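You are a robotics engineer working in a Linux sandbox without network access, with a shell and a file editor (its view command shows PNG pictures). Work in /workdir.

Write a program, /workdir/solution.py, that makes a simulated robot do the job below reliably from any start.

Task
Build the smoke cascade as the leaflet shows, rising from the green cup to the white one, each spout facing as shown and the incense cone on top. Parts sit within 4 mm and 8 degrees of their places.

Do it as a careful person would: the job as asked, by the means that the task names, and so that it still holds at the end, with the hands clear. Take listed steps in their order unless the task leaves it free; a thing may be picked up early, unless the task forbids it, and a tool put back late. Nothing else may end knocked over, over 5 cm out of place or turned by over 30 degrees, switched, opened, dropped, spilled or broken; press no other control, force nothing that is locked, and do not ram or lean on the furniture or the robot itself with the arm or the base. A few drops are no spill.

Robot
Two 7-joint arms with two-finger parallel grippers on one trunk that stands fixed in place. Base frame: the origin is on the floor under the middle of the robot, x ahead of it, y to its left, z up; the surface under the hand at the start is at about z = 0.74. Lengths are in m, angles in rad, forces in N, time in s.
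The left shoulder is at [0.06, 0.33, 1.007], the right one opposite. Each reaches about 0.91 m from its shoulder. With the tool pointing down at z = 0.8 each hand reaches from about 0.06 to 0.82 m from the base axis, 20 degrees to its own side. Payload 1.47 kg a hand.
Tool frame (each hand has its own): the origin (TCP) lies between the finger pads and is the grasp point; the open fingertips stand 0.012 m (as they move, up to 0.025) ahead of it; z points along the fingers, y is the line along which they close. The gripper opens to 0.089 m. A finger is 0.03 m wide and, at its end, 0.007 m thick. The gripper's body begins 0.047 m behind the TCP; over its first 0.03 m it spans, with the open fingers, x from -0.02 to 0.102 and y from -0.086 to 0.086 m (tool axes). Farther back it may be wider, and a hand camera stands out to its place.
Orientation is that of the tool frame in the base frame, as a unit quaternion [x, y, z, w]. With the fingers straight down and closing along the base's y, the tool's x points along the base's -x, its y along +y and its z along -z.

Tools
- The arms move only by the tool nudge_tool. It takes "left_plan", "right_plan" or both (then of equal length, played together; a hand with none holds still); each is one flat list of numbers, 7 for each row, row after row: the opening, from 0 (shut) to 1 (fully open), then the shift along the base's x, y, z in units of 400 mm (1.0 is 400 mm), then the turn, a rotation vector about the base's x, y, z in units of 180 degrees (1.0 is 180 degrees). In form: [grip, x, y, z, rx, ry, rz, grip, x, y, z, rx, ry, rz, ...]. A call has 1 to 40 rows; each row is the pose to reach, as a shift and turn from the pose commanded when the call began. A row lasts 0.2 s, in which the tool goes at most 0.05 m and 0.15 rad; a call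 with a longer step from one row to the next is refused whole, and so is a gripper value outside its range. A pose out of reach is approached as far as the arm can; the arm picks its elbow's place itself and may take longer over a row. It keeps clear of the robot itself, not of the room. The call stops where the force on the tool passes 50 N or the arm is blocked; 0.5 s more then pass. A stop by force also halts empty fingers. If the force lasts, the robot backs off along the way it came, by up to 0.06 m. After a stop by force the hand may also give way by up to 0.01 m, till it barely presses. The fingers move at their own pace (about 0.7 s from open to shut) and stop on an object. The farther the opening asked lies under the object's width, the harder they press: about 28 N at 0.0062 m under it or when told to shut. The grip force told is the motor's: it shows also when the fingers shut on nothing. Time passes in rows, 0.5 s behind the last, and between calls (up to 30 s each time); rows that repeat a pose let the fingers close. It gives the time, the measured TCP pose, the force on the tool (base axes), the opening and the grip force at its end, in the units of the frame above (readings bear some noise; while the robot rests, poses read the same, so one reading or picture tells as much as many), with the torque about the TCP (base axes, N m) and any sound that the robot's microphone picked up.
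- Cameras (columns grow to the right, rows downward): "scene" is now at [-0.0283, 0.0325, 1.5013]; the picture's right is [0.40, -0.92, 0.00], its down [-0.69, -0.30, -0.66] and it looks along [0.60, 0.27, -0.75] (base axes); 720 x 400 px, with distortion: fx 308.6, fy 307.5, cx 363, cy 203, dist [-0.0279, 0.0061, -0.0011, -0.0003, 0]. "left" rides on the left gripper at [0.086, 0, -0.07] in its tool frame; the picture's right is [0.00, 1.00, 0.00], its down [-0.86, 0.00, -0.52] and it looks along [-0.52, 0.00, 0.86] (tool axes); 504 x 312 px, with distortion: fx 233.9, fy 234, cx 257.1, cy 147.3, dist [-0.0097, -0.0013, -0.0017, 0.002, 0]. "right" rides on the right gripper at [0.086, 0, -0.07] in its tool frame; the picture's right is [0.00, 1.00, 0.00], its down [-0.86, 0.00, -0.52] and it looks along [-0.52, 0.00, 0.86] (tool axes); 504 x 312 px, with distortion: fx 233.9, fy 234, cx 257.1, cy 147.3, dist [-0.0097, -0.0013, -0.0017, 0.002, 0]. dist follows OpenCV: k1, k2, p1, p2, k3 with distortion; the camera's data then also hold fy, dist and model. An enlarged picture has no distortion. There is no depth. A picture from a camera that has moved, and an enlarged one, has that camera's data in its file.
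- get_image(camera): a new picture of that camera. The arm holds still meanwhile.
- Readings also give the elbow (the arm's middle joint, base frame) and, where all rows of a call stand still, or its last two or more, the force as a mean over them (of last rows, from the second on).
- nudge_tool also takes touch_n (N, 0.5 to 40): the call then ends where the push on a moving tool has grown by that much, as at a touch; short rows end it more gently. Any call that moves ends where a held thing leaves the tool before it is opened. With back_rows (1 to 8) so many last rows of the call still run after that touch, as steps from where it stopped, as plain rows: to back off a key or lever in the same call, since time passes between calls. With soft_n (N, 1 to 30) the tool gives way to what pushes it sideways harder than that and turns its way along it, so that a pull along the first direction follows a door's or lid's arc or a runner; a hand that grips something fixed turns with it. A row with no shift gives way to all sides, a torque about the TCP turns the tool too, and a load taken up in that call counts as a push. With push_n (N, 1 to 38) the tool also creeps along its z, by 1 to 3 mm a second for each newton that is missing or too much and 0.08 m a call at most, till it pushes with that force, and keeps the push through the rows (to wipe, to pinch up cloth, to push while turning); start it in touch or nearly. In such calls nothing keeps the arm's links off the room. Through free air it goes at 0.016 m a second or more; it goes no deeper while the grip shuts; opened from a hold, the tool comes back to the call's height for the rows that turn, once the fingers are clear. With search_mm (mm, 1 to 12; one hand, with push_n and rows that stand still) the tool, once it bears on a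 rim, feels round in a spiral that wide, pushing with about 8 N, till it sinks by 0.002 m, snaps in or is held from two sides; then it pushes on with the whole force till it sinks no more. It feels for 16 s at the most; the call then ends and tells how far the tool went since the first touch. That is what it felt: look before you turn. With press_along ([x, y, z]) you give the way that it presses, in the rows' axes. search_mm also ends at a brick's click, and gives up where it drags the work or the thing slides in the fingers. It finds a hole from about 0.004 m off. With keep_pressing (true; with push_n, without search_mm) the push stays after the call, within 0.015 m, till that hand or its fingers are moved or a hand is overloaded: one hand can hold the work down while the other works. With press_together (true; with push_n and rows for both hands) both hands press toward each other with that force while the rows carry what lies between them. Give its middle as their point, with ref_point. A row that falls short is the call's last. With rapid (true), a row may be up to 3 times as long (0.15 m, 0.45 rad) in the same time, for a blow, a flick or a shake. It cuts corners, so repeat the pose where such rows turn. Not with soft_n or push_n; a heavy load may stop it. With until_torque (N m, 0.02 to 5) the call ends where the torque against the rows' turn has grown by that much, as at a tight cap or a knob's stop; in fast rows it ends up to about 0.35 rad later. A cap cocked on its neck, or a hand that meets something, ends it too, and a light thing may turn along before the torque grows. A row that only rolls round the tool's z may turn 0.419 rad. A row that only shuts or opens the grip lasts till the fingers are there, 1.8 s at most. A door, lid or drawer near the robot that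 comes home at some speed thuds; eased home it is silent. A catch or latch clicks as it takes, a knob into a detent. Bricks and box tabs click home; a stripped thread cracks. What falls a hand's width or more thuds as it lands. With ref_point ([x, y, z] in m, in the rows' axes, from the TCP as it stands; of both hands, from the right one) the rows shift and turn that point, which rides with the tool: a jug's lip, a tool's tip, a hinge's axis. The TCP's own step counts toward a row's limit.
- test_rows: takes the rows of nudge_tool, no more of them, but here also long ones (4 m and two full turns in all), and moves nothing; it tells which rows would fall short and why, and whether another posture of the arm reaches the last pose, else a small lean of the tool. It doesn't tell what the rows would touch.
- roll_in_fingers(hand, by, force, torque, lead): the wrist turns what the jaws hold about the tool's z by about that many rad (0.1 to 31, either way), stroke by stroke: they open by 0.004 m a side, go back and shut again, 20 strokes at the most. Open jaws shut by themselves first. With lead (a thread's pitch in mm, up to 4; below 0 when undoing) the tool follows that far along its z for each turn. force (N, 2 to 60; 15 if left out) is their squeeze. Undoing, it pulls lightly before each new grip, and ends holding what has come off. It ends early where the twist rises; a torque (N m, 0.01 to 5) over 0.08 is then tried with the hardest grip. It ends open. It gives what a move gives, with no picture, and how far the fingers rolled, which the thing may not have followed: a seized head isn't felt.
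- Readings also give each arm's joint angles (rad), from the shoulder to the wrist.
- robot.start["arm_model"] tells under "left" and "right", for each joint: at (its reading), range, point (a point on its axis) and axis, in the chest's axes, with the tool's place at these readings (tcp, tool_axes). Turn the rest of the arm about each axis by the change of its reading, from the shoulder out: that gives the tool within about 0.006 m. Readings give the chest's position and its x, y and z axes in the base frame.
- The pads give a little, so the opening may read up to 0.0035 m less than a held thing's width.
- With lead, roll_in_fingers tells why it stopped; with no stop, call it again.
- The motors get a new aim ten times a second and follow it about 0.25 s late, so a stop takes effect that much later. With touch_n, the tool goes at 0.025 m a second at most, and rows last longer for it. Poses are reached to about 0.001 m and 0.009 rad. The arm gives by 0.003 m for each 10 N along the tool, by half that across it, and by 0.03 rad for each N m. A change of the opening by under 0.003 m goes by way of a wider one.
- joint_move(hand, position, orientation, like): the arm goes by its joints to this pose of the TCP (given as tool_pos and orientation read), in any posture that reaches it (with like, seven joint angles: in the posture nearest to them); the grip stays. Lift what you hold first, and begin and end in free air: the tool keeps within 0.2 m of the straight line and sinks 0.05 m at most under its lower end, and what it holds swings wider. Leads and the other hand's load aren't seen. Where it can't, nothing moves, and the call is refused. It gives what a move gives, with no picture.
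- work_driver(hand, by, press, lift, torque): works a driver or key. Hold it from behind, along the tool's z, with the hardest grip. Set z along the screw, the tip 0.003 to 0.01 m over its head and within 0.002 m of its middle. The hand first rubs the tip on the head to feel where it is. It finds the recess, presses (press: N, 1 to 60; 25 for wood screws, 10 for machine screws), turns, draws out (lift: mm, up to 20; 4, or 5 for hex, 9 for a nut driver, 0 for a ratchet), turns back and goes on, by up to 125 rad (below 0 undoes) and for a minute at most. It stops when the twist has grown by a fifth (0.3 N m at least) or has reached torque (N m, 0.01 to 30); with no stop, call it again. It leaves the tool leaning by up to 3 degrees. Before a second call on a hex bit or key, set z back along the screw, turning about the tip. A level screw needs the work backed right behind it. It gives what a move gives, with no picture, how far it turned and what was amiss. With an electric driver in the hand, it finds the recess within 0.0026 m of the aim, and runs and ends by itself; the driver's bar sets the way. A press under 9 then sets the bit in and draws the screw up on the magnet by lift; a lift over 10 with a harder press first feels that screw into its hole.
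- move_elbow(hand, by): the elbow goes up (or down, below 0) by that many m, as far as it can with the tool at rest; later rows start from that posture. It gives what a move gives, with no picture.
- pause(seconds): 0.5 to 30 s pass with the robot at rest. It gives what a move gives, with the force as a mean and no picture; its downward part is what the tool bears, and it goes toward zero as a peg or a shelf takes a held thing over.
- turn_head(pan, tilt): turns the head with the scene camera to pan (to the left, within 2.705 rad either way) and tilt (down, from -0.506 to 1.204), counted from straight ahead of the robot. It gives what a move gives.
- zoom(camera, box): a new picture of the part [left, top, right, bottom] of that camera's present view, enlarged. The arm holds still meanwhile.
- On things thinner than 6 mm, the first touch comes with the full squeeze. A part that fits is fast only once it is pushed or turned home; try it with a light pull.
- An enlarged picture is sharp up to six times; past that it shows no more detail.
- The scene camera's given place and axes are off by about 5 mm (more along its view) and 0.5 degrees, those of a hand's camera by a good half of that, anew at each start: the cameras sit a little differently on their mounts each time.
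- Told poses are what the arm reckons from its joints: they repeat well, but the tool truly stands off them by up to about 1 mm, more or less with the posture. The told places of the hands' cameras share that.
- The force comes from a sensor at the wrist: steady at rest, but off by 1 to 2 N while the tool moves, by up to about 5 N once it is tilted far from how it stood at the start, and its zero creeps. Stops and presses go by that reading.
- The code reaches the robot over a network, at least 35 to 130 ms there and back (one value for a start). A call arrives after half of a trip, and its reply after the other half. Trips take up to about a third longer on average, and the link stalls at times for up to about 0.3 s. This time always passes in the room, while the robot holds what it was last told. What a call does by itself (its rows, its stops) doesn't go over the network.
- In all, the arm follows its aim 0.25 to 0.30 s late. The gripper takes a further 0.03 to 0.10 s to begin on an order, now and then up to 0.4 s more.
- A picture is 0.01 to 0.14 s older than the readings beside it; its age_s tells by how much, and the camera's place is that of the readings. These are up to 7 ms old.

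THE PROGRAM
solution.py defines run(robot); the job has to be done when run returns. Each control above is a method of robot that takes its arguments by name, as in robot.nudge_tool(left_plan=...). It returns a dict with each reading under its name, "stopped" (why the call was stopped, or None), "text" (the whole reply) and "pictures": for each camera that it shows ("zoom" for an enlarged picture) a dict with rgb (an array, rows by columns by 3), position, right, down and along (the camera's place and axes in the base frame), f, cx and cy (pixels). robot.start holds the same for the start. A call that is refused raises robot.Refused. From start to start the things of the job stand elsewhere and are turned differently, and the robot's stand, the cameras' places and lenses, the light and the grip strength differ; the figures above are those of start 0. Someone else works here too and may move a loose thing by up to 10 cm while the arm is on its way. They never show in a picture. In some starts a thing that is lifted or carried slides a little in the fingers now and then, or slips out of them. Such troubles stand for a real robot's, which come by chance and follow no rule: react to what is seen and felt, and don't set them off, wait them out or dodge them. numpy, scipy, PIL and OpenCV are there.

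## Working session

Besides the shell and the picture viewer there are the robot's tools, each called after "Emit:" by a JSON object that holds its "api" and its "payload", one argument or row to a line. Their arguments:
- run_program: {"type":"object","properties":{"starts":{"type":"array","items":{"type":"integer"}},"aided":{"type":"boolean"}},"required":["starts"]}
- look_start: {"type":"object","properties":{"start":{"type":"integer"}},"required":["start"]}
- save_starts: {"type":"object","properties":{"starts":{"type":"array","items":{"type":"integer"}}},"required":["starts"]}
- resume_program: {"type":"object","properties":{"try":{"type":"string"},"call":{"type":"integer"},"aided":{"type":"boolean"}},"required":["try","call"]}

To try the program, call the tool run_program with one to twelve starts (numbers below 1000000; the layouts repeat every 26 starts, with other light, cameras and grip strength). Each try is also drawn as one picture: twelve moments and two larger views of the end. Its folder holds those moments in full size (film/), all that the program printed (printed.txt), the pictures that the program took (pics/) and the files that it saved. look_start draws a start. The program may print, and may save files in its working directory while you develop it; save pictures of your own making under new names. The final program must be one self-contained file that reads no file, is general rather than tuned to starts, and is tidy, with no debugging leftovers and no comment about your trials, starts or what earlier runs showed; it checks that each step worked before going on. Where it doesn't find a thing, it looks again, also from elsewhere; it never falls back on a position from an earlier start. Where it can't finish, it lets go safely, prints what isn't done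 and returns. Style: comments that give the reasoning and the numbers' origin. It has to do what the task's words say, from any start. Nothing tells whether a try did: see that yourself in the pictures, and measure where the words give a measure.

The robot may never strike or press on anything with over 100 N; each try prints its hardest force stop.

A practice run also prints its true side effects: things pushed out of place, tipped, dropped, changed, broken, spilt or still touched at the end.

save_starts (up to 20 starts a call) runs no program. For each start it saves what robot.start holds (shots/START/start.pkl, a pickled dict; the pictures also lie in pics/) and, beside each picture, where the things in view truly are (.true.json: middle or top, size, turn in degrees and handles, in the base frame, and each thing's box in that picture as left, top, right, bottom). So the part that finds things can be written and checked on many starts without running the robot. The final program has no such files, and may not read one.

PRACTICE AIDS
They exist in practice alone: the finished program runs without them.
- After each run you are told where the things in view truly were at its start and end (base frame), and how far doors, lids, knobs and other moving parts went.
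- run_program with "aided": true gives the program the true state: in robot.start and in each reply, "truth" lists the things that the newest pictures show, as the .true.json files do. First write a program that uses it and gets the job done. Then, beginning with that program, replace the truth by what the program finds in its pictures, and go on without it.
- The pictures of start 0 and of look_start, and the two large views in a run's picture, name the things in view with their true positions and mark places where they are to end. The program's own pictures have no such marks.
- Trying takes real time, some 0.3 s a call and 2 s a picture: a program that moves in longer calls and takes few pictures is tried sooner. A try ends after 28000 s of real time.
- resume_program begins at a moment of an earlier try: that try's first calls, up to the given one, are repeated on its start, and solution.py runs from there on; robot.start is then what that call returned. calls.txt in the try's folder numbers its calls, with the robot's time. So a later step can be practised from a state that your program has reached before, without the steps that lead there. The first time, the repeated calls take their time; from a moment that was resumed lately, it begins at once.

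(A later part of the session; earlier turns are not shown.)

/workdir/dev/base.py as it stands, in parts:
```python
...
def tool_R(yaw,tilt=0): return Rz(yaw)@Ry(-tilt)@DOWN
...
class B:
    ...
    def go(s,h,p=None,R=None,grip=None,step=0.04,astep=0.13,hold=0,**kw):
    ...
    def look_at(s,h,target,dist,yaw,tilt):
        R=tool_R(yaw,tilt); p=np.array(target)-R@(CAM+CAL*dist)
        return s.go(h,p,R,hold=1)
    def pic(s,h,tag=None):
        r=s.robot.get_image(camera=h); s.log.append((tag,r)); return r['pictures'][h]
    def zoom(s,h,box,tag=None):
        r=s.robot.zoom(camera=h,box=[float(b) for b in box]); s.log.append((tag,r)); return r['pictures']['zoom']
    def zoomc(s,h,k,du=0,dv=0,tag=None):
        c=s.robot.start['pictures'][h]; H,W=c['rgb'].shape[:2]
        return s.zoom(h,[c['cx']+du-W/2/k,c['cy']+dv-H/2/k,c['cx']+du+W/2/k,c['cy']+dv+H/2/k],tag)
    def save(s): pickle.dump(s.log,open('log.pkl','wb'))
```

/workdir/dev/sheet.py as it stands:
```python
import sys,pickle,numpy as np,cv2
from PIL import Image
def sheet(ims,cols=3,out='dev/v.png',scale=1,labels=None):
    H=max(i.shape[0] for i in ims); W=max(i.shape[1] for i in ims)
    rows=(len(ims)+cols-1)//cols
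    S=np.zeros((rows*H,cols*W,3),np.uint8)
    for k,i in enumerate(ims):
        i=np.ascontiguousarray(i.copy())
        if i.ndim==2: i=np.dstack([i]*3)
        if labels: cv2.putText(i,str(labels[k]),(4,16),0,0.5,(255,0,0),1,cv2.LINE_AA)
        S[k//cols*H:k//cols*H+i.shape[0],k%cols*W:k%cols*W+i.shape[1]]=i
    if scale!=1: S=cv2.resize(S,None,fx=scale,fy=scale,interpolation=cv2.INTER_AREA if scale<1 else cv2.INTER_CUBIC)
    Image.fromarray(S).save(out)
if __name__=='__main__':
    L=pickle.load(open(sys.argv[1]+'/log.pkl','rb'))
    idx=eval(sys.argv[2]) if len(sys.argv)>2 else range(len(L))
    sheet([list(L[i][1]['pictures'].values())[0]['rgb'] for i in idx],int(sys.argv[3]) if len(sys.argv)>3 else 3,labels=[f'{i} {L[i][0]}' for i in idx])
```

Emit:
{"api": "run_program", "payload": {
  "starts": [1]
}}

```text
start 1: the program ran to its end; ended at 36 s after 28 calls; force stops 0; side effects: cascade blue is still touched; picture: runs/007_start1/film.png
truly, at the start (base frame, m): black basin middle [0.533, 0.076, 0.753], turned 177.0 degrees; shortest stem middle [0.689, 0.221, 0.773], turned -84.0 degrees; green spouted cup middle [0.474, -0.322, 0.756], turned -121.0 degrees; short stem middle [0.68, 0.312, 0.785], turned -84.0 degrees; yellow spouted cup middle [0.691, 0.082, 0.756], turned -146.0 degrees; long stem middle [0.693, 0.175, 0.797], turned -84.0 degrees; blue spouted cup middle [0.478, -0.15, 0.756], turned -138.0 degrees; longest stem middle [0.684, 0.267, 0.809], turned -84.0 degrees; white spouted cup middle [0.77, 0.301, 0.756], turned -88.0 degrees; brass cone collar middle [0.589, -0.097, 0.753], turned 38.0 degrees; incense cone middle [0.704, -0.149, 0.758], turned -106.0 degrees; raw paste bar middle [0.452,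 0.845, 0.746], turned -90.0 degrees; raw paste bar middle [0.405, 0.845, 0.746], turned -90.0 degrees; raw paste bar middle [0.499, 0.845, 0.746], turned -90.0 degrees; raw paste bar middle [0.546, 0.845, 0.746], turned -90.0 degrees; wooden punch middle [0.595, 0.845, 0.756], turned -90.0 degrees
truly, at the end (base frame, m): black basin middle [0.533, 0.076, 0.753], turned 177.0 degrees; shortest stem middle [0.689, 0.221, 0.773], turned -84.0 degrees; green spouted cup middle [0.474, -0.322, 0.756], turned -121.0 degrees; short stem middle [0.68, 0.312, 0.785], turned -84.0 degrees; yellow spouted cup middle [0.691, 0.082, 0.756], turned -146.0 degrees; long stem middle [0.693, 0.175, 0.797], turned -84.0 degrees; blue spouted cup middle [0.444, 0.022, 0.97], turned -180.0 degrees; longest stem middle [0.684, 0.267, 0.809], turned -84.0 degrees; white spouted cup middle [0.77, 0.301, 0.756], turned -88.0 degrees; stem holder middle [0.687, 0.244, 0.752], turned -84.0 degrees; leaflet middle [0.864, 0.015, 0.873], turned -90.0 degrees
go right [ 0.45 -0.1   0.95] err mm [ 0.6 -0.5 -0.2] rot [-0.11  0.11 -0.11] None F [0.0, 0.1, -0.4] w 0.0888 0.1 t 1.6
go left [0.45 0.35 1.05] err mm [-0.6  0.2  0. ] rot [0.   0.   0.08] None F [-0.1, 0.1, -0.1] w 0.0888 0.1 t 4.8
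go left [0.45   0.1256 1.0174] err mm [ 0.1  0.8 -0.1] rot [0.04 0.22 0.06] None F [-0.4, 0.4, -0.8] w 0.0888 0.1 t 7.2
go right [ 0.45 -0.1   0.95] err mm [ 0.4  0.4 -1. ] rot [  0.24   0.08 -10.23] None F [0.4, -0.1, -0.2] w 0.0888 0.0 t 11.8
go right [ 0.45 -0.1   0.95] err mm [ 0.1  0.  -0.1] rot [  0.16  -0.   -10.23] None F [0.1, 0.1, -0.2] w 0.0127 0.1 t 14.1
go right [ 0.45 -0.1   0.95] err mm [ 0.2 -0.4 -0.1] rot [ -0.11  -0.11 -10.21] None F [0.3, -0.2, -0.6] w 0.0127 0.0 t 17.6
go right [ 0.45 -0.1   0.95] err mm [ 0.2 -0.4 -0.1] rot [ -0.11  -0.11 -10.21] None F [0.0, -0.1, -0.4] w 0.0888 0.1 t 19.0
go right [ 0.4825 -0.146   0.85  ] err mm [0.1 0.1 0. ] rot [ -0.02  -0.26 -10.53] None F [0.4, 0.0, -0.4] w 0.0888 0.1 t 21.0
go right [ 0.4825 -0.146   0.7796] err mm [-0.5 -0.4 -0.3] rot [ -0.07  -0.15 -10.68] None F [0.1, -0.1, -0.8] w 0.0888 0.1 t 22.6
go right [ 0.4825 -0.146   0.7796] err mm [ 0.3 -0.2 -0.3] rot [  0.08  -0.21 -10.68] None F [0.2, 0.1, -0.3] w 0.048 16.4 t 24.5
go right [ 0.45 -0.1   1.02] err mm [-0.6 -0.1 -0.4] rot [  0.23   0.11 -10.67] None F [0.2, -0.2, -0.6] w 0.048 16.8 t 26.7
go right [ 0.45 -0.1   1.02] err mm [0.1 0.  0.2] rot [ -0.08   0.08 -10.39] None F [0.2, -0.4, -0.8] w 0.048 16.3 t 30.1
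go right [ 0.45 -0.    0.98] err mm [-0.2 -1.  -0.1] rot [-0.08 10.14 -0.08] None F [-0.4, -5.8, -3.5] w 0.048 16.4 t 34.4
go right [ 0.45 -0.    0.98] err mm [-0.6  0.3 -0.3] rot [-0.02  9.6  -4.1 ] None F [0.0, -3.5, -3.9] w 0.048 16.6 t 36.0
```

```bash
cd /workdir; python3 dev/sheet.py runs/007_start1
```

```text
(no output)
```

View /workdir/dev/v.png

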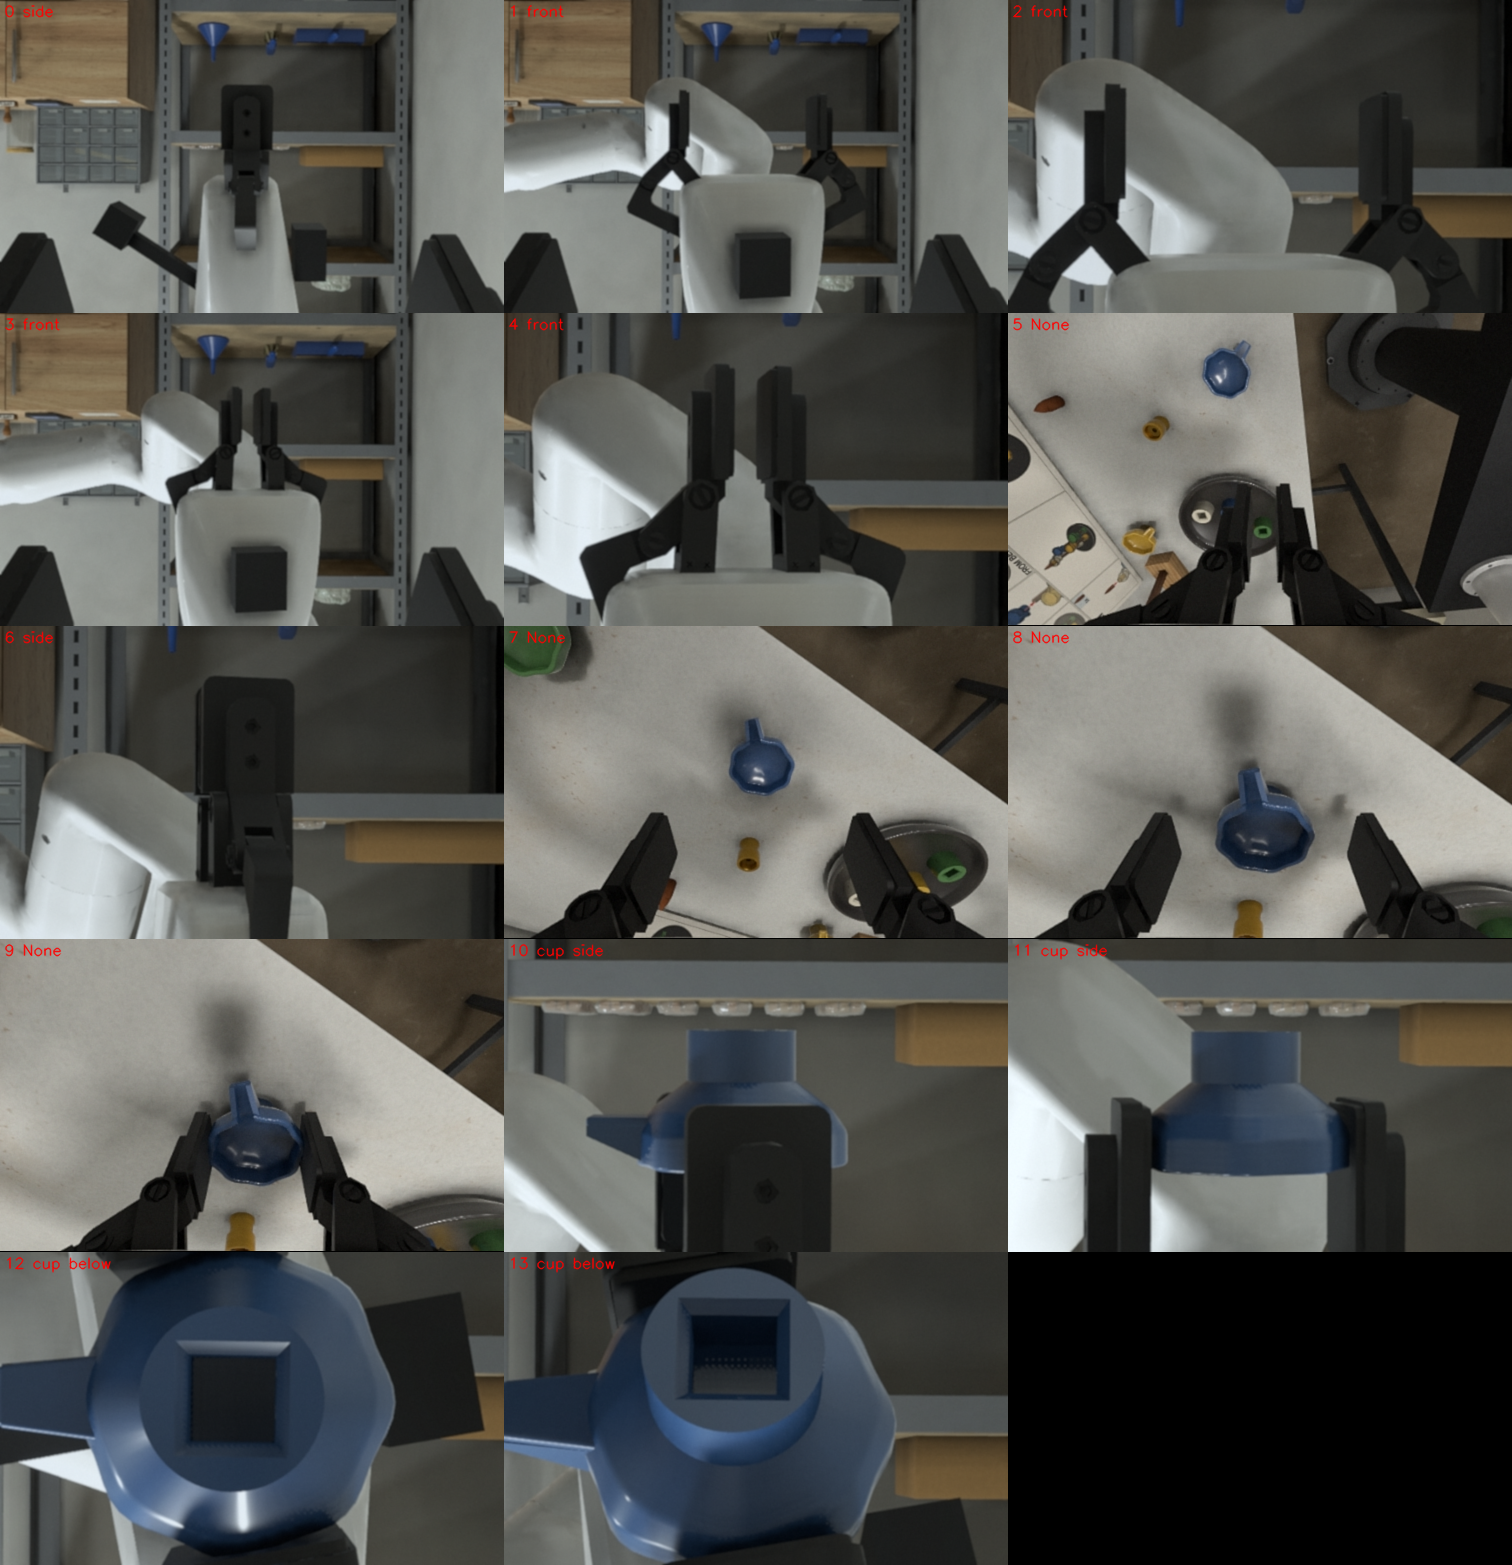

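```bash
cd /workdir; python3 - <<'E'
import pickle,numpy as np
from scipy.spatial.transform import Rotation as Rot
np.set_printoptions(precision=4,suppress=True,linewidth=200)
for s in range(0,26,2):
    st=pickle.load(open(f'shots/{s}/start.pkl','rb'))
    for h in ('left','right'):
        c=st['pictures'][h]; m=st['arm_model'][h]
        C=np.array(st['chest axes']).T
        R=C@np.array(m['tool_axes']).T; p=np.array(st[h+'_tool_pos'])
        print(s,h,R.T@(c['position']-p),R.T@c['along'],R.T@c['right'],c['f'],c['fy'],c['cx'],c['cy'],c['rgb'].shape,C@np.array(m['tcp'])+st['chest position']-p,st[h+'_joint angles'][6])
    c=st['pictures']['scene']; print('   ',c['position'],c['f'],c['fy'],c['rgb'].shape,c['dist'])
E
cat dev/base.py - > solution.py <<'E'
import time
def run(robot):
    b=B(robot); h='left'
    def t(h,rows):
        t0=time.time(); r=robot.test_rows(**{h+'_plan':rows}); print(rows,{k:v for k,v in r.items() if k!='pictures'},time.time()-t0)
    t('right',[1,0.2,0,0,0,0,0])
    t('right',[1,0.2,0,0,0,0,0, 1,1.1,0,-0.6,0,0,0, 1,0,0,0,0,0,0])
    t('right',[1,0,0,0,0,0,0.3, 1,0,0,0,0,0,0.7])
    t('right',[1,0,0,0,0,0,-0.7, 1,0,0,0,0,0,-1.4, 1,0,0,0,0,0,-1.9])
    t('left',[1,0,-1.9,0,0,0,0])
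    b.go('right',[0.28,-0.5,1.08])
    b.go('left',[0.28,0.5,1.08],hold=1)
    b.pic('scene')
    print(b.r['text'])
    b.go(h,[0.45,0.15,0.98],tool_R(-1.57))
    print(b.r['text'])
    for yaw,tilt in ((-1.2,0),(-2.0,-0.3),(-2.8,0.2),(-3.6,-0.5),(-4.4,0),(-5.2,-0.3),(-6.0,0.2)):
        b.look_at(h,[0.533,0.076,0.766],0.2,yaw,tilt); b.zoomc(h,2.5,tag='basin')
        print(b.r['left_joint angles'],b.r['left_elbow'])
    b.go(h,[0.45,0.3,0.9],tool_R(-4.4,0))
    for yaw,tilt in ((-5.2,0),(-3.6,0.2),(-2.0,0.3),(-1.2,0.)):
        b.look_at(h,[0.687,0.244,0.79],0.24,yaw,tilt) if yaw in (-5.2,-1.2) else b.go(h,[0.5,0.3,1.0],tool_R(yaw,0))
        if yaw in (-5.2,-1.2): b.zoomc(h,1.7,tag='holder')
    b.go(h,[0.52,0.33,0.82],tool_R(-1.2,0),hold=1)
    for g in (1,0.6,0.14):
        b.go(h,grip=g,hold=3)
        b.zoom(h,[100,120,410,312],tag='fingers')
    b.save()
E
```

```text
0 left [ 0.0861  0.0007 -0.071 ] [-0.517  -0.0004  0.856 ] [-0.0013  1.     -0.0003] 233.9 234.0 257.1 147.3 (312, 504, 3) [ 0.0002  0.0002 -0.    ] -2.302
0 right [ 0.0855  0.0004 -0.0703] [-0.5169 -0.0006  0.856 ] [-0.0012  1.     -0.0001] 233.9 234.0 257.1 147.3 (312, 504, 3) [-0.      0.0001  0.0001] -2.538
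    [-0.0283  0.0325  1.5013] 308.6 307.5 (400, 720, 3) [-0.0279  0.0061 -0.0011 -0.0003  0.    ]
2 left [ 0.0859  0.0001 -0.0711] [-0.5169 -0.0002  0.856 ] [-0.0004  1.     -0.0001] 233.9 234.0 257.1 147.3 (312, 504, 3) [0.0003 0.     0.0002] 2.475
2 right [ 0.0856 -0.0002 -0.0698] [-0.5166 -0.0002  0.8562] [-0.0006  1.     -0.0001] 233.9 234.0 257.1 147.3 (312, 504, 3) [ 0.0002 -0.0001 -0.0001] -2.307
    [-0.0223 -0.004   1.5002] 326.6 325.5 (400, 720, 3) [-0.0279  0.0061 -0.0011 -0.0003  0.    ]
4 left [ 0.0864  0.0002 -0.0713] [-0.5162 -0.0003  0.8564] [-0.0002  1.      0.0002] 233.9 234.0 257.1 147.3 (312, 504, 3) [-0.0002 -0.0002 -0.0001] 2.419
4 right [ 0.0857  0.0004 -0.0701] [-0.5162 -0.0003  0.8565] [0.0001 1.     0.0005] 233.9 234.0 257.1 147.3 (312, 504, 3) [ 0.0002 -0.0002 -0.0001] -2.414
    [-0.0171  0.0133  1.5103] 343.5 342.3 (400, 720, 3) [-0.0279  0.0061 -0.0011 -0.0003  0.    ]
6 left [ 0.0866 -0.     -0.0711] [-0.5165  0.0005  0.8564] [ 0.0001  1.     -0.0005] 233.9 234.0 257.1 147.3 (312, 504, 3) [-0.     -0.      0.0001] -2.484
6 right [ 0.0868  0.0002 -0.0703] [-0.5168  0.0007  0.8561] [ 0.0002  1.     -0.0008] 233.9 234.0 257.1 147.3 (312, 504, 3) [0.0001 0.     0.0001] -2.452
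    [-0.0277  0.0262  1.4987] 309.9 308.9 (400, 720, 3) [-0.0279  0.0061 -0.0011 -0.0003  0.    ]
8 left [ 0.0866  0.0001 -0.0708] [-0.5177 -0.0005  0.8556] [0.     1.     0.0007] 233.9 234.0 257.1 147.3 (312, 504, 3) [-0.0001 -0.0001  0.    ] -2.866
8 right [ 0.0865  0.0003 -0.0702] [-0.5177 -0.0008  0.8555] [-0.0001  1.      0.0009] 233.9 234.0 257.1 147.3 (312, 504, 3) [-0.     -0.0004  0.0001] -2.461
    [-0.0262 -0.0007  1.4948] 329.7 328.6 (400, 720, 3) [-0.0279  0.0061 -0.0011 -0.0003  0.    ]
10 left [ 0.0866 -0.0001 -0.0712] [-0.5172 -0.0003  0.8558] [0.0001 1.     0.0003] 233.9 234.0 257.1 147.3 (312, 504, 3) [-0.0001 -0.      0.0003] -2.822
10 right [ 0.0867  0.0004 -0.07  ] [-0.5176 -0.0002  0.8556] [0.0002 1.     0.0004] 233.9 234.0 257.1 147.3 (312, 504, 3) [-0.     -0.0003  0.    ] -2.436
    [-0.0309 -0.0049  1.4895] 323.5 322.3 (400, 720, 3) [-0.0279  0.0061 -0.0011 -0.0003  0.    ]
12 left [ 0.0859 -0.0002 -0.0713] [-0.5169  0.0001  0.856 ] [0.0007 1.     0.0003] 233.9 234.0 257.1 147.3 (312, 504, 3) [-0.0001 -0.0002 -0.0001] 2.36
12 right [ 0.0862 -0.0009 -0.0701] [-0.5166  0.      0.8563] [0.0007 1.     0.0004] 233.9 234.0 257.1 147.3 (312, 504, 3) [ 0.0001 -0.0002 -0.0002] -2.461
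    [-0.0228  0.0116  1.5004] 288.4 287.5 (400, 720, 3) [-0.0279  0.0061 -0.0011 -0.0003  0.    ]
14 left [ 0.086   0.0001 -0.0706] [-0.5177  0.0007  0.8556] [-0.0002  1.     -0.001 ] 233.9 234.0 257.1 147.3 (312, 504, 3) [-0.0001  0.0003 -0.0003] -2.658
14 right [ 0.0864 -0.0006 -0.0701] [-0.5177  0.0005  0.8555] [-0.0004  1.     -0.0007] 233.9 234.0 257.1 147.3 (312, 504, 3) [-0.0002  0.     -0.0002] -2.426
    [-0.0243  0.0091  1.498 ] 284.2 283.2 (400, 720, 3) [-0.0279  0.0061 -0.0011 -0.0003  0.    ]
16 left [ 0.0858  0.0004 -0.0713] [-0.5171 -0.0012  0.856 ] [-0.0024  1.      0.0001] 233.9 234.0 257.1 147.3 (312, 504, 3) [ 0.0002  0.     -0.    ] 1.607
16 right [ 0.0853 -0.0002 -0.07  ] [-0.517  -0.0014  0.8559] [-0.0026  1.     -0.0001] 233.9 234.0 257.1 147.3 (312, 504, 3) [ 0.0004  0.0001 -0.0002] -2.248
    [-0.0333  0.0371  1.4978] 293.6 292.6 (400, 720, 3) [-0.0279  0.0061 -0.0011 -0.0003  0.    ]
18 left [ 0.0864  0.0003 -0.071 ] [-0.5169  0.0006  0.8561] [ 0.0007  1.     -0.0004] 233.9 234.0 257.1 147.3 (312, 504, 3) [-0.0001 -0.0001 -0.0001] -2.766
18 right [ 0.086   0.0006 -0.0703] [-0.5169  0.0005  0.8561] [ 0.0006  1.     -0.0004] 233.9 234.0 257.1 147.3 (312, 504, 3) [-0.0002  0.     -0.0001] -2.466
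    [-0.0252  0.0022  1.496 ] 317.7 316.6 (400, 720, 3) [-0.0279  0.0061 -0.0011 -0.0003  0.    ]
20 left [ 0.0863 -0.0005 -0.0709] [-0.5173 -0.0006  0.8558] [0.0006 1.     0.0011] 233.9 234.0 257.1 147.3 (312, 504, 3) [-0.0001 -0.0002  0.0002] -2.375
20 right [ 0.0864 -0.0005 -0.0703] [-0.5174 -0.0008  0.8557] [0.     1.     0.0007] 233.9 234.0 257.1 147.3 (312, 504, 3) [-0.0001  0.      0.0003] -2.48
    [-0.0171  0.0199  1.5129] 291.2 290.2 (400, 720, 3) [-0.0279  0.0061 -0.0011 -0.0003  0.    ]
22 left [ 0.0866  0.     -0.0707] [-0.5174  0.0006  0.8558] [0.0017 1.     0.0003] 233.9 234.0 257.1 147.3 (312, 504, 3) [-0.0002  0.0001 -0.0002] 2.426
22 right [ 0.0868 -0.     -0.0702] [-0.5174  0.0006  0.8558] [0.0019 1.     0.0005] 233.9 234.0 257.1 147.3 (312, 504, 3) [-0.0001  0.     -0.0002] -2.655
    [-0.0257  0.0034  1.4954] 312.5 311.4 (400, 720, 3) [-0.0279  0.0061 -0.0011 -0.0003  0.    ]
24 left [ 0.0858 -0.0001 -0.0712] [-0.5159  0.0002  0.8567] [0.0005 1.     0.0001] 233.9 234.0 257.1 147.3 (312, 504, 3) [-0.0001 -0.0001 -0.0001] 2.417
24 right [ 0.0861 -0.0005 -0.0702] [-0.5158  0.0002  0.8567] [0.0005 1.     0.0001] 233.9 234.0 257.1 147.3 (312, 504, 3) [-0.      0.0001  0.0001] -2.545
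    [-0.0218  0.0088  1.5015] 263.1 262.2 (400, 720, 3) [-0.0279  0.0061 -0.0011 -0.0003  0.    ]
```

Emit:
{"api": "run_program", "payload": {
  "starts": [1]
}}

```text
start 1: the program ran to its end; ended at 46 s after 37 calls; force stops 0; side effects: none; picture: runs/008_start1/film.png
truly, at the start (base frame, m): black basin middle [0.533, 0.076, 0.753], turned 177.0 degrees; shortest stem middle [0.689, 0.221, 0.773], turned -84.0 degrees; green spouted cup middle [0.474, -0.322, 0.756], turned -121.0 degrees; short stem middle [0.68, 0.312, 0.785], turned -84.0 degrees; yellow spouted cup middle [0.691, 0.082, 0.756], turned -146.0 degrees; long stem middle [0.693, 0.175, 0.797], turned -84.0 degrees; blue spouted cup middle [0.478, -0.15, 0.756], turned -138.0 degrees; longest stem middle [0.684, 0.267, 0.809], turned -84.0 degrees; white spouted cup middle [0.77, 0.301, 0.756], turned -88.0 degrees; brass cone collar middle [0.589, -0.097, 0.753], turned 38.0 degrees; incense cone middle [0.704, -0.149, 0.758], turned -106.0 degrees; raw paste bar middle [0.452, 0.845, 0.746], turned -90.0 degrees; raw paste bar middle [0.405, 0.845, 0.746], turned -90.0 degrees; raw paste bar middle [0.499, 0.845, 0.746], turned -90.0 degrees; raw paste bar middle [0.546, 0.845, 0.746], turned -90.0 degrees; wooden punch middle [0.595, 0.845, 0.756], turned -90.0 degrees
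truly, at the end (base frame, m): black basin middle [0.533, 0.076, 0.753], turned 177.0 degrees; shortest stem middle [0.689, 0.221, 0.773], turned -84.0 degrees; green spouted cup middle [0.474, -0.322, 0.756], turned -121.0 degrees; short stem middle [0.68, 0.312, 0.785], turned -84.0 degrees; yellow spouted cup middle [0.691, 0.082, 0.756], turned -146.0 degrees; long stem middle [0.693, 0.175, 0.797], turned -84.0 degrees; blue spouted cup middle [0.478, -0.15, 0.756], turned -138.0 degrees; longest stem middle [0.684, 0.267, 0.809], turned -84.0 degrees; white spouted cup middle [0.77, 0.301, 0.756], turned -88.0 degrees; brass cone collar middle [0.589, -0.097, 0.753], turned 38.0 degrees; incense cone middle [0.704, -0.149, 0.758], turned -106.0 degrees; stem holder middle [0.687, 0.244, 0.752], turned -84.0 degrees
.0001], [0.0001, 1.0, 0.0], [-0.0001, 0.0, 1.0]]
head pan, tilt: [0.003, 0.887]
go left [0.5267 0.0923 0.8671] err mm [-0.3 -0.2 -0.2] rot [-0.19  0.13 -0.15] None F [0.0, 0.1, 0.1] w 0.0888 0.0 t 10.7
[0.175, 0.305, 0.318, 1.97, -0.119, 0.883, 2.494] [0.191, 0.2901, 1.271]
go left [0.5275 0.064  0.8678] err mm [-0.5  0.1  0.1] rot [0.07 0.13 0.16] None F [0.2, 0.1, 0.0] w 0.0888 0.0 t 13.0
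[0.316, 0.4, 0.349, 1.841, -0.496, 1.051, 2.065] [0.2062, 0.2629, 1.2581]
go left [0.5681 0.0885 0.8617] err mm [-0.2  0.   0.1] rot [-0.11 -0.07 -0.01] None F [-0.1, 0.0, 0.0] w 0.0888 0.1 t 15.4
[-0.038, 0.588, 0.541, 1.614, -0.162, 1.155, 0.866] [0.261, 0.3109, 1.226]
go left [0.5033 0.0907 0.8631] err mm [-0.2 -0.3  0.2] rot [ 0.29 -0.09 -0.15] None F [-0.1, 0.1, -0.2] w 0.0888 0.0 t 18.0
[-0.159, 0.096, 0.588, 2.496, -0.487, 0.075, 0.429] [0.135, 0.3126, 1.2939]
go left [0.5384 0.0594 0.8671] err mm [-0.4  0.  -0. ] rot [ 0.04  0.25 -0.08] None F [0.0, 0.0, 0.1] w 0.0888 0.0 t 20.4
[-0.19, 0.51, 0.813, 1.836, -0.438, 0.988, -0.452] [0.239, 0.3261, 1.2451]
go left [0.5392 0.0877 0.8678] err mm [ 0.2  0.2 -0.3] rot [-0.02 -0.17  0.01] None F [-0.2, 0.2, -0.1] w 0.0888 0.0 t 22.7
[-0.585, 0.672, 1.108, 1.885, -0.358, 0.963, -1.422] [0.2529, 0.402, 1.222]
go left [0.4973 0.0656 0.8617] err mm [-0.1 -0.4  0. ] rot [-0.22 -0.05 -0.18] None F [0.0, 0.1, -0.1] w 0.0888 0.1 t 25.1
[-0.485, 0.45, 1.15, 2.121, -0.785, 0.852, -1.721] [0.212, 0.3561, 1.2609]
go left [0.45 0.3  0.9 ] err mm [-0.5 -0.5 -0.5] rot [ 0.09 -0.07  0.08] None F [-0.1, 0.0, 0.0] w 0.0888 0.1 t 28.3
go left [0.6691 0.2103 0.9254] err mm [-0.3 -0.1 -0.6] rot [ 0.04  0.16 -0.06] None F [-0.3, 0.1, 0.1] w 0.0888 0.1 t 30.5
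go left [0.5 0.3 1. ] err mm [ 0.   0.4 -0.2] rot [-0.08 -0.33 -0.09] None F [-0.1, 0.1, 0.1] w 0.0888 0.0 t 33.8
go left [0.5 0.3 1. ] err mm [ 0.   0.2 -0.5] rot [ 0.16 -0.03  0.1 ] None F [-0.1, 0.2, 0.1] w 0.0888 0.0 t 36.9
go left [0.6732 0.2796 0.9254] err mm [-0.2 -0.1 -0.7] rot [ 0.09 -0.06 -0.21] None F [-0.1, 0.1, 0.0] w 0.0888 0.2 t 39.1
go left [0.52 0.33 0.82] err mm [-0.2  0.5  0.1] rot [ 0.03 -0.16  0.1 ] None F [0.0, -0.1, -0.1] w 0.0888 0.1 t 40.9
go left [0.52 0.33 0.82] err mm [0.1 0.4 0.2] rot [0.16 0.03 0.1 ] None F [0.0, 0.0, 0.1] w 0.0888 0.1 t 42.3
go left [0.52 0.33 0.82] err mm [0.1 0.4 0.2] rot [0.16 0.03 0.1 ] None F [0.0, 0.1, 0.2] w 0.0528 0.0 t 44.2
go left [0.52 0.33 0.82] err mm [0.1 0.4 0.2] rot [0.16 0.03 0.1 ] None F [0.0, 0.0, 0.2] w 0.0127 0.1 t 46.0
```

```bash
cd /workdir; python3 dev/sheet.py runs/008_start1 "range(1,13)"; cat runs/008_start1/printed.txt | head -20
```

```text
[1, 0.2, 0, 0, 0, 0, 0] {'stopped': None, 'text': 'every row is in reach', 'every row is in reach': ''} 0.12048816680908203
[1, 0.2, 0, 0, 0, 0, 0, 1, 1.1, 0, -0.6, 0, 0, 0, 1, 0, 0, 0, 0, 0, 0] {'stopped': None, 'text': 'right hand would fall short: row 2, 3 (row 2: the arm is stretched; short by 0.077 m and 0.0 rad; another posture of the arm reaches the last pose)', 'right hand would fall short': 'row 2, 3 (row 2: the arm is stretched; short by 0.077 m and 0.0 rad; another posture of the arm reaches the last pose)'} 0.31212520599365234
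[1, 0, 0, 0, 0, 0, 0.3, 1, 0, 0, 0, 0, 0, 0.7] {'stopped': None, 'text': 'right hand would fall short: row 2 (row 2: joint 1, 7 at its end (1 is at the shoulder); short by 0.0 m and 0.401 rad; another posture of the arm reaches the last pose)', 'right hand would fall short': 'row 2 (row 2: joint 1, 7 at its end (1 is at the shoulder); short by 0.0 m and 0.401 rad; another posture of the arm reaches the last pose)'} 0.2410581111907959
[1, 0, 0, 0, 0, 0, -0.7, 1, 0, 0, 0, 0, 0, -1.4, 1, 0, 0, 0, 0, 0, -1.9] {'stopped': None, 'text': 'every row is in reach', 'every row is in reach': ''} 0.12254714965820312
[1, 0, -1.9, 0, 0, 0, 0] {'stopped': None, 'text': 'left hand would fall short: row 1 (row 1: joint 7 at its end (1 is at the shoulder); short by 0.071 m and 0.0 rad; no clear posture reaches the last pose from here; it does with the tool turned by [-0.262, 0.0, 0.0] rad about the base axes)', 'left hand would fall short': 'row 1 (row 1: joint 7 at its end (1 is at the shoulder); short by 0.071 m and 0.0 rad; no clear posture reaches the last pose from here; it does with the tool turned by [-0.262, 0.0, 0.0] rad about the base axes)'} 0.4047396183013916
go right [ 0.28 -0.5   1.08] err mm [-0.2  0.3 -0.2] rot [ 0.    0.   -0.11] None F [-0.1, -0.2, -0.1] w 0.0888 0.1 t 3.6
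go left [0.28 0.5  1.08] err mm [-0.4 -0.3 -0.5] rot [0. 0. 0.] None F [0.0, 0.1, -0.2] w 0.0888 0.0 t 5.8
time: 5.8
left_tool_pos: [0.2796, 0.4997, 1.0795]
left_orientation: [0.0, 1.0, 0.0, 0.0]
left_wrist_force: [0.0, 0.1, -0.2]
left_ft_torque: [0.0, 0.0, 0.0]
left_width: 0.0888
left_gripper_force: 0.0
left_joint angles: [-0.471, -0.693, -0.124, 2.307, -0.08, 1.522, 2.58]
left_elbow: [-0.0739, 0.2689, 1.2661]
right_tool_pos: [0.2809, -0.4995, 1.0801]
right_orientation: [0.0, 1.0, 0.0, 0.0]
right_wrist_force: [0.0, -0.3, -0.3]
right_ft_torque: [0.04, -0.01, 0.0]
```

View /workdir/dev/v.png

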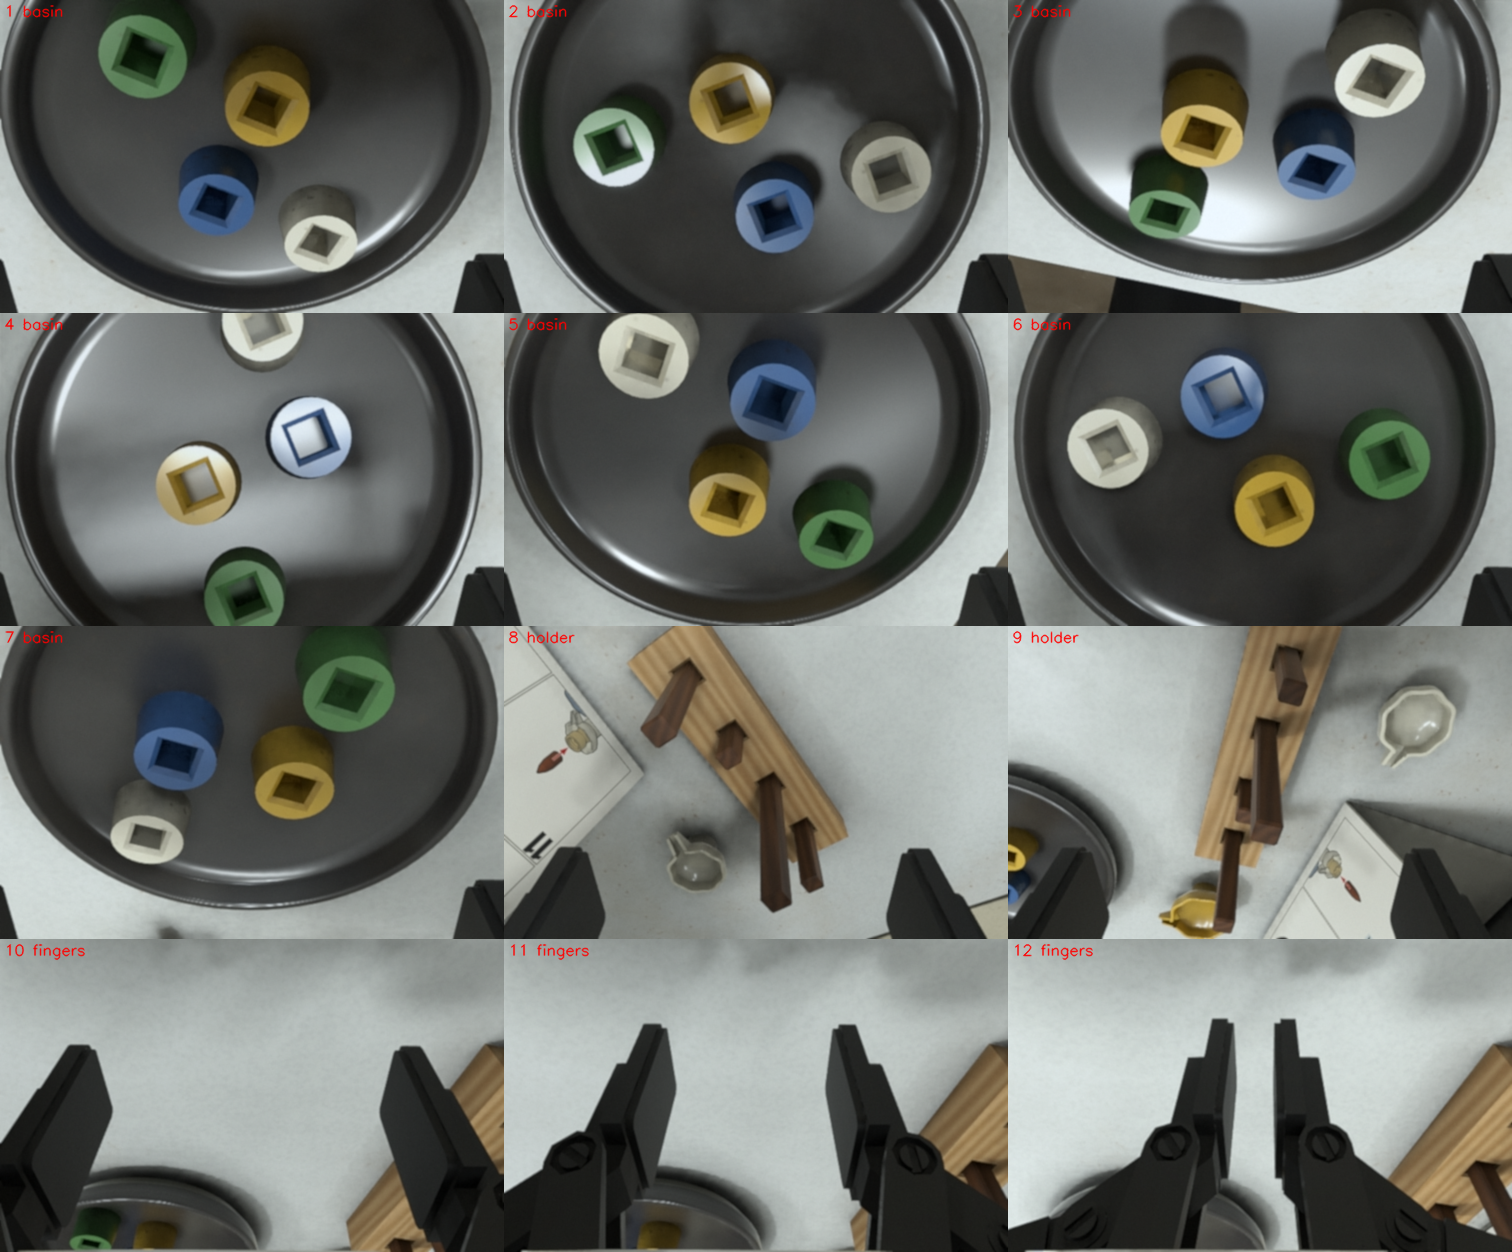

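```bash
cd /workdir; python3 - <<'E'
import pickle,sys,cv2,numpy as np
sys.path.insert(0,'dev')
from sheet import sheet
g=lambda run,i:list(pickle.load(open(f'runs/{run}/log.pkl','rb'))[i][1]['pictures'].values())[0]['rgb']
ims=[g('007_start1',10)[50:290,50:390],g('007_start1',11)[50:290,70:410],g('006_start1',8)[0:240,164:504],g('006_start1',4)[72:312,164:504],g('008_start1',10)[72:312,0:340],g('007_start1',6)[30:270,80:420]]
ims=[(255*(i/255.)**0.6).astype(np.uint8) for i in ims]
sheet(ims,2,scale=2)
E
```

```text
(no output)
```

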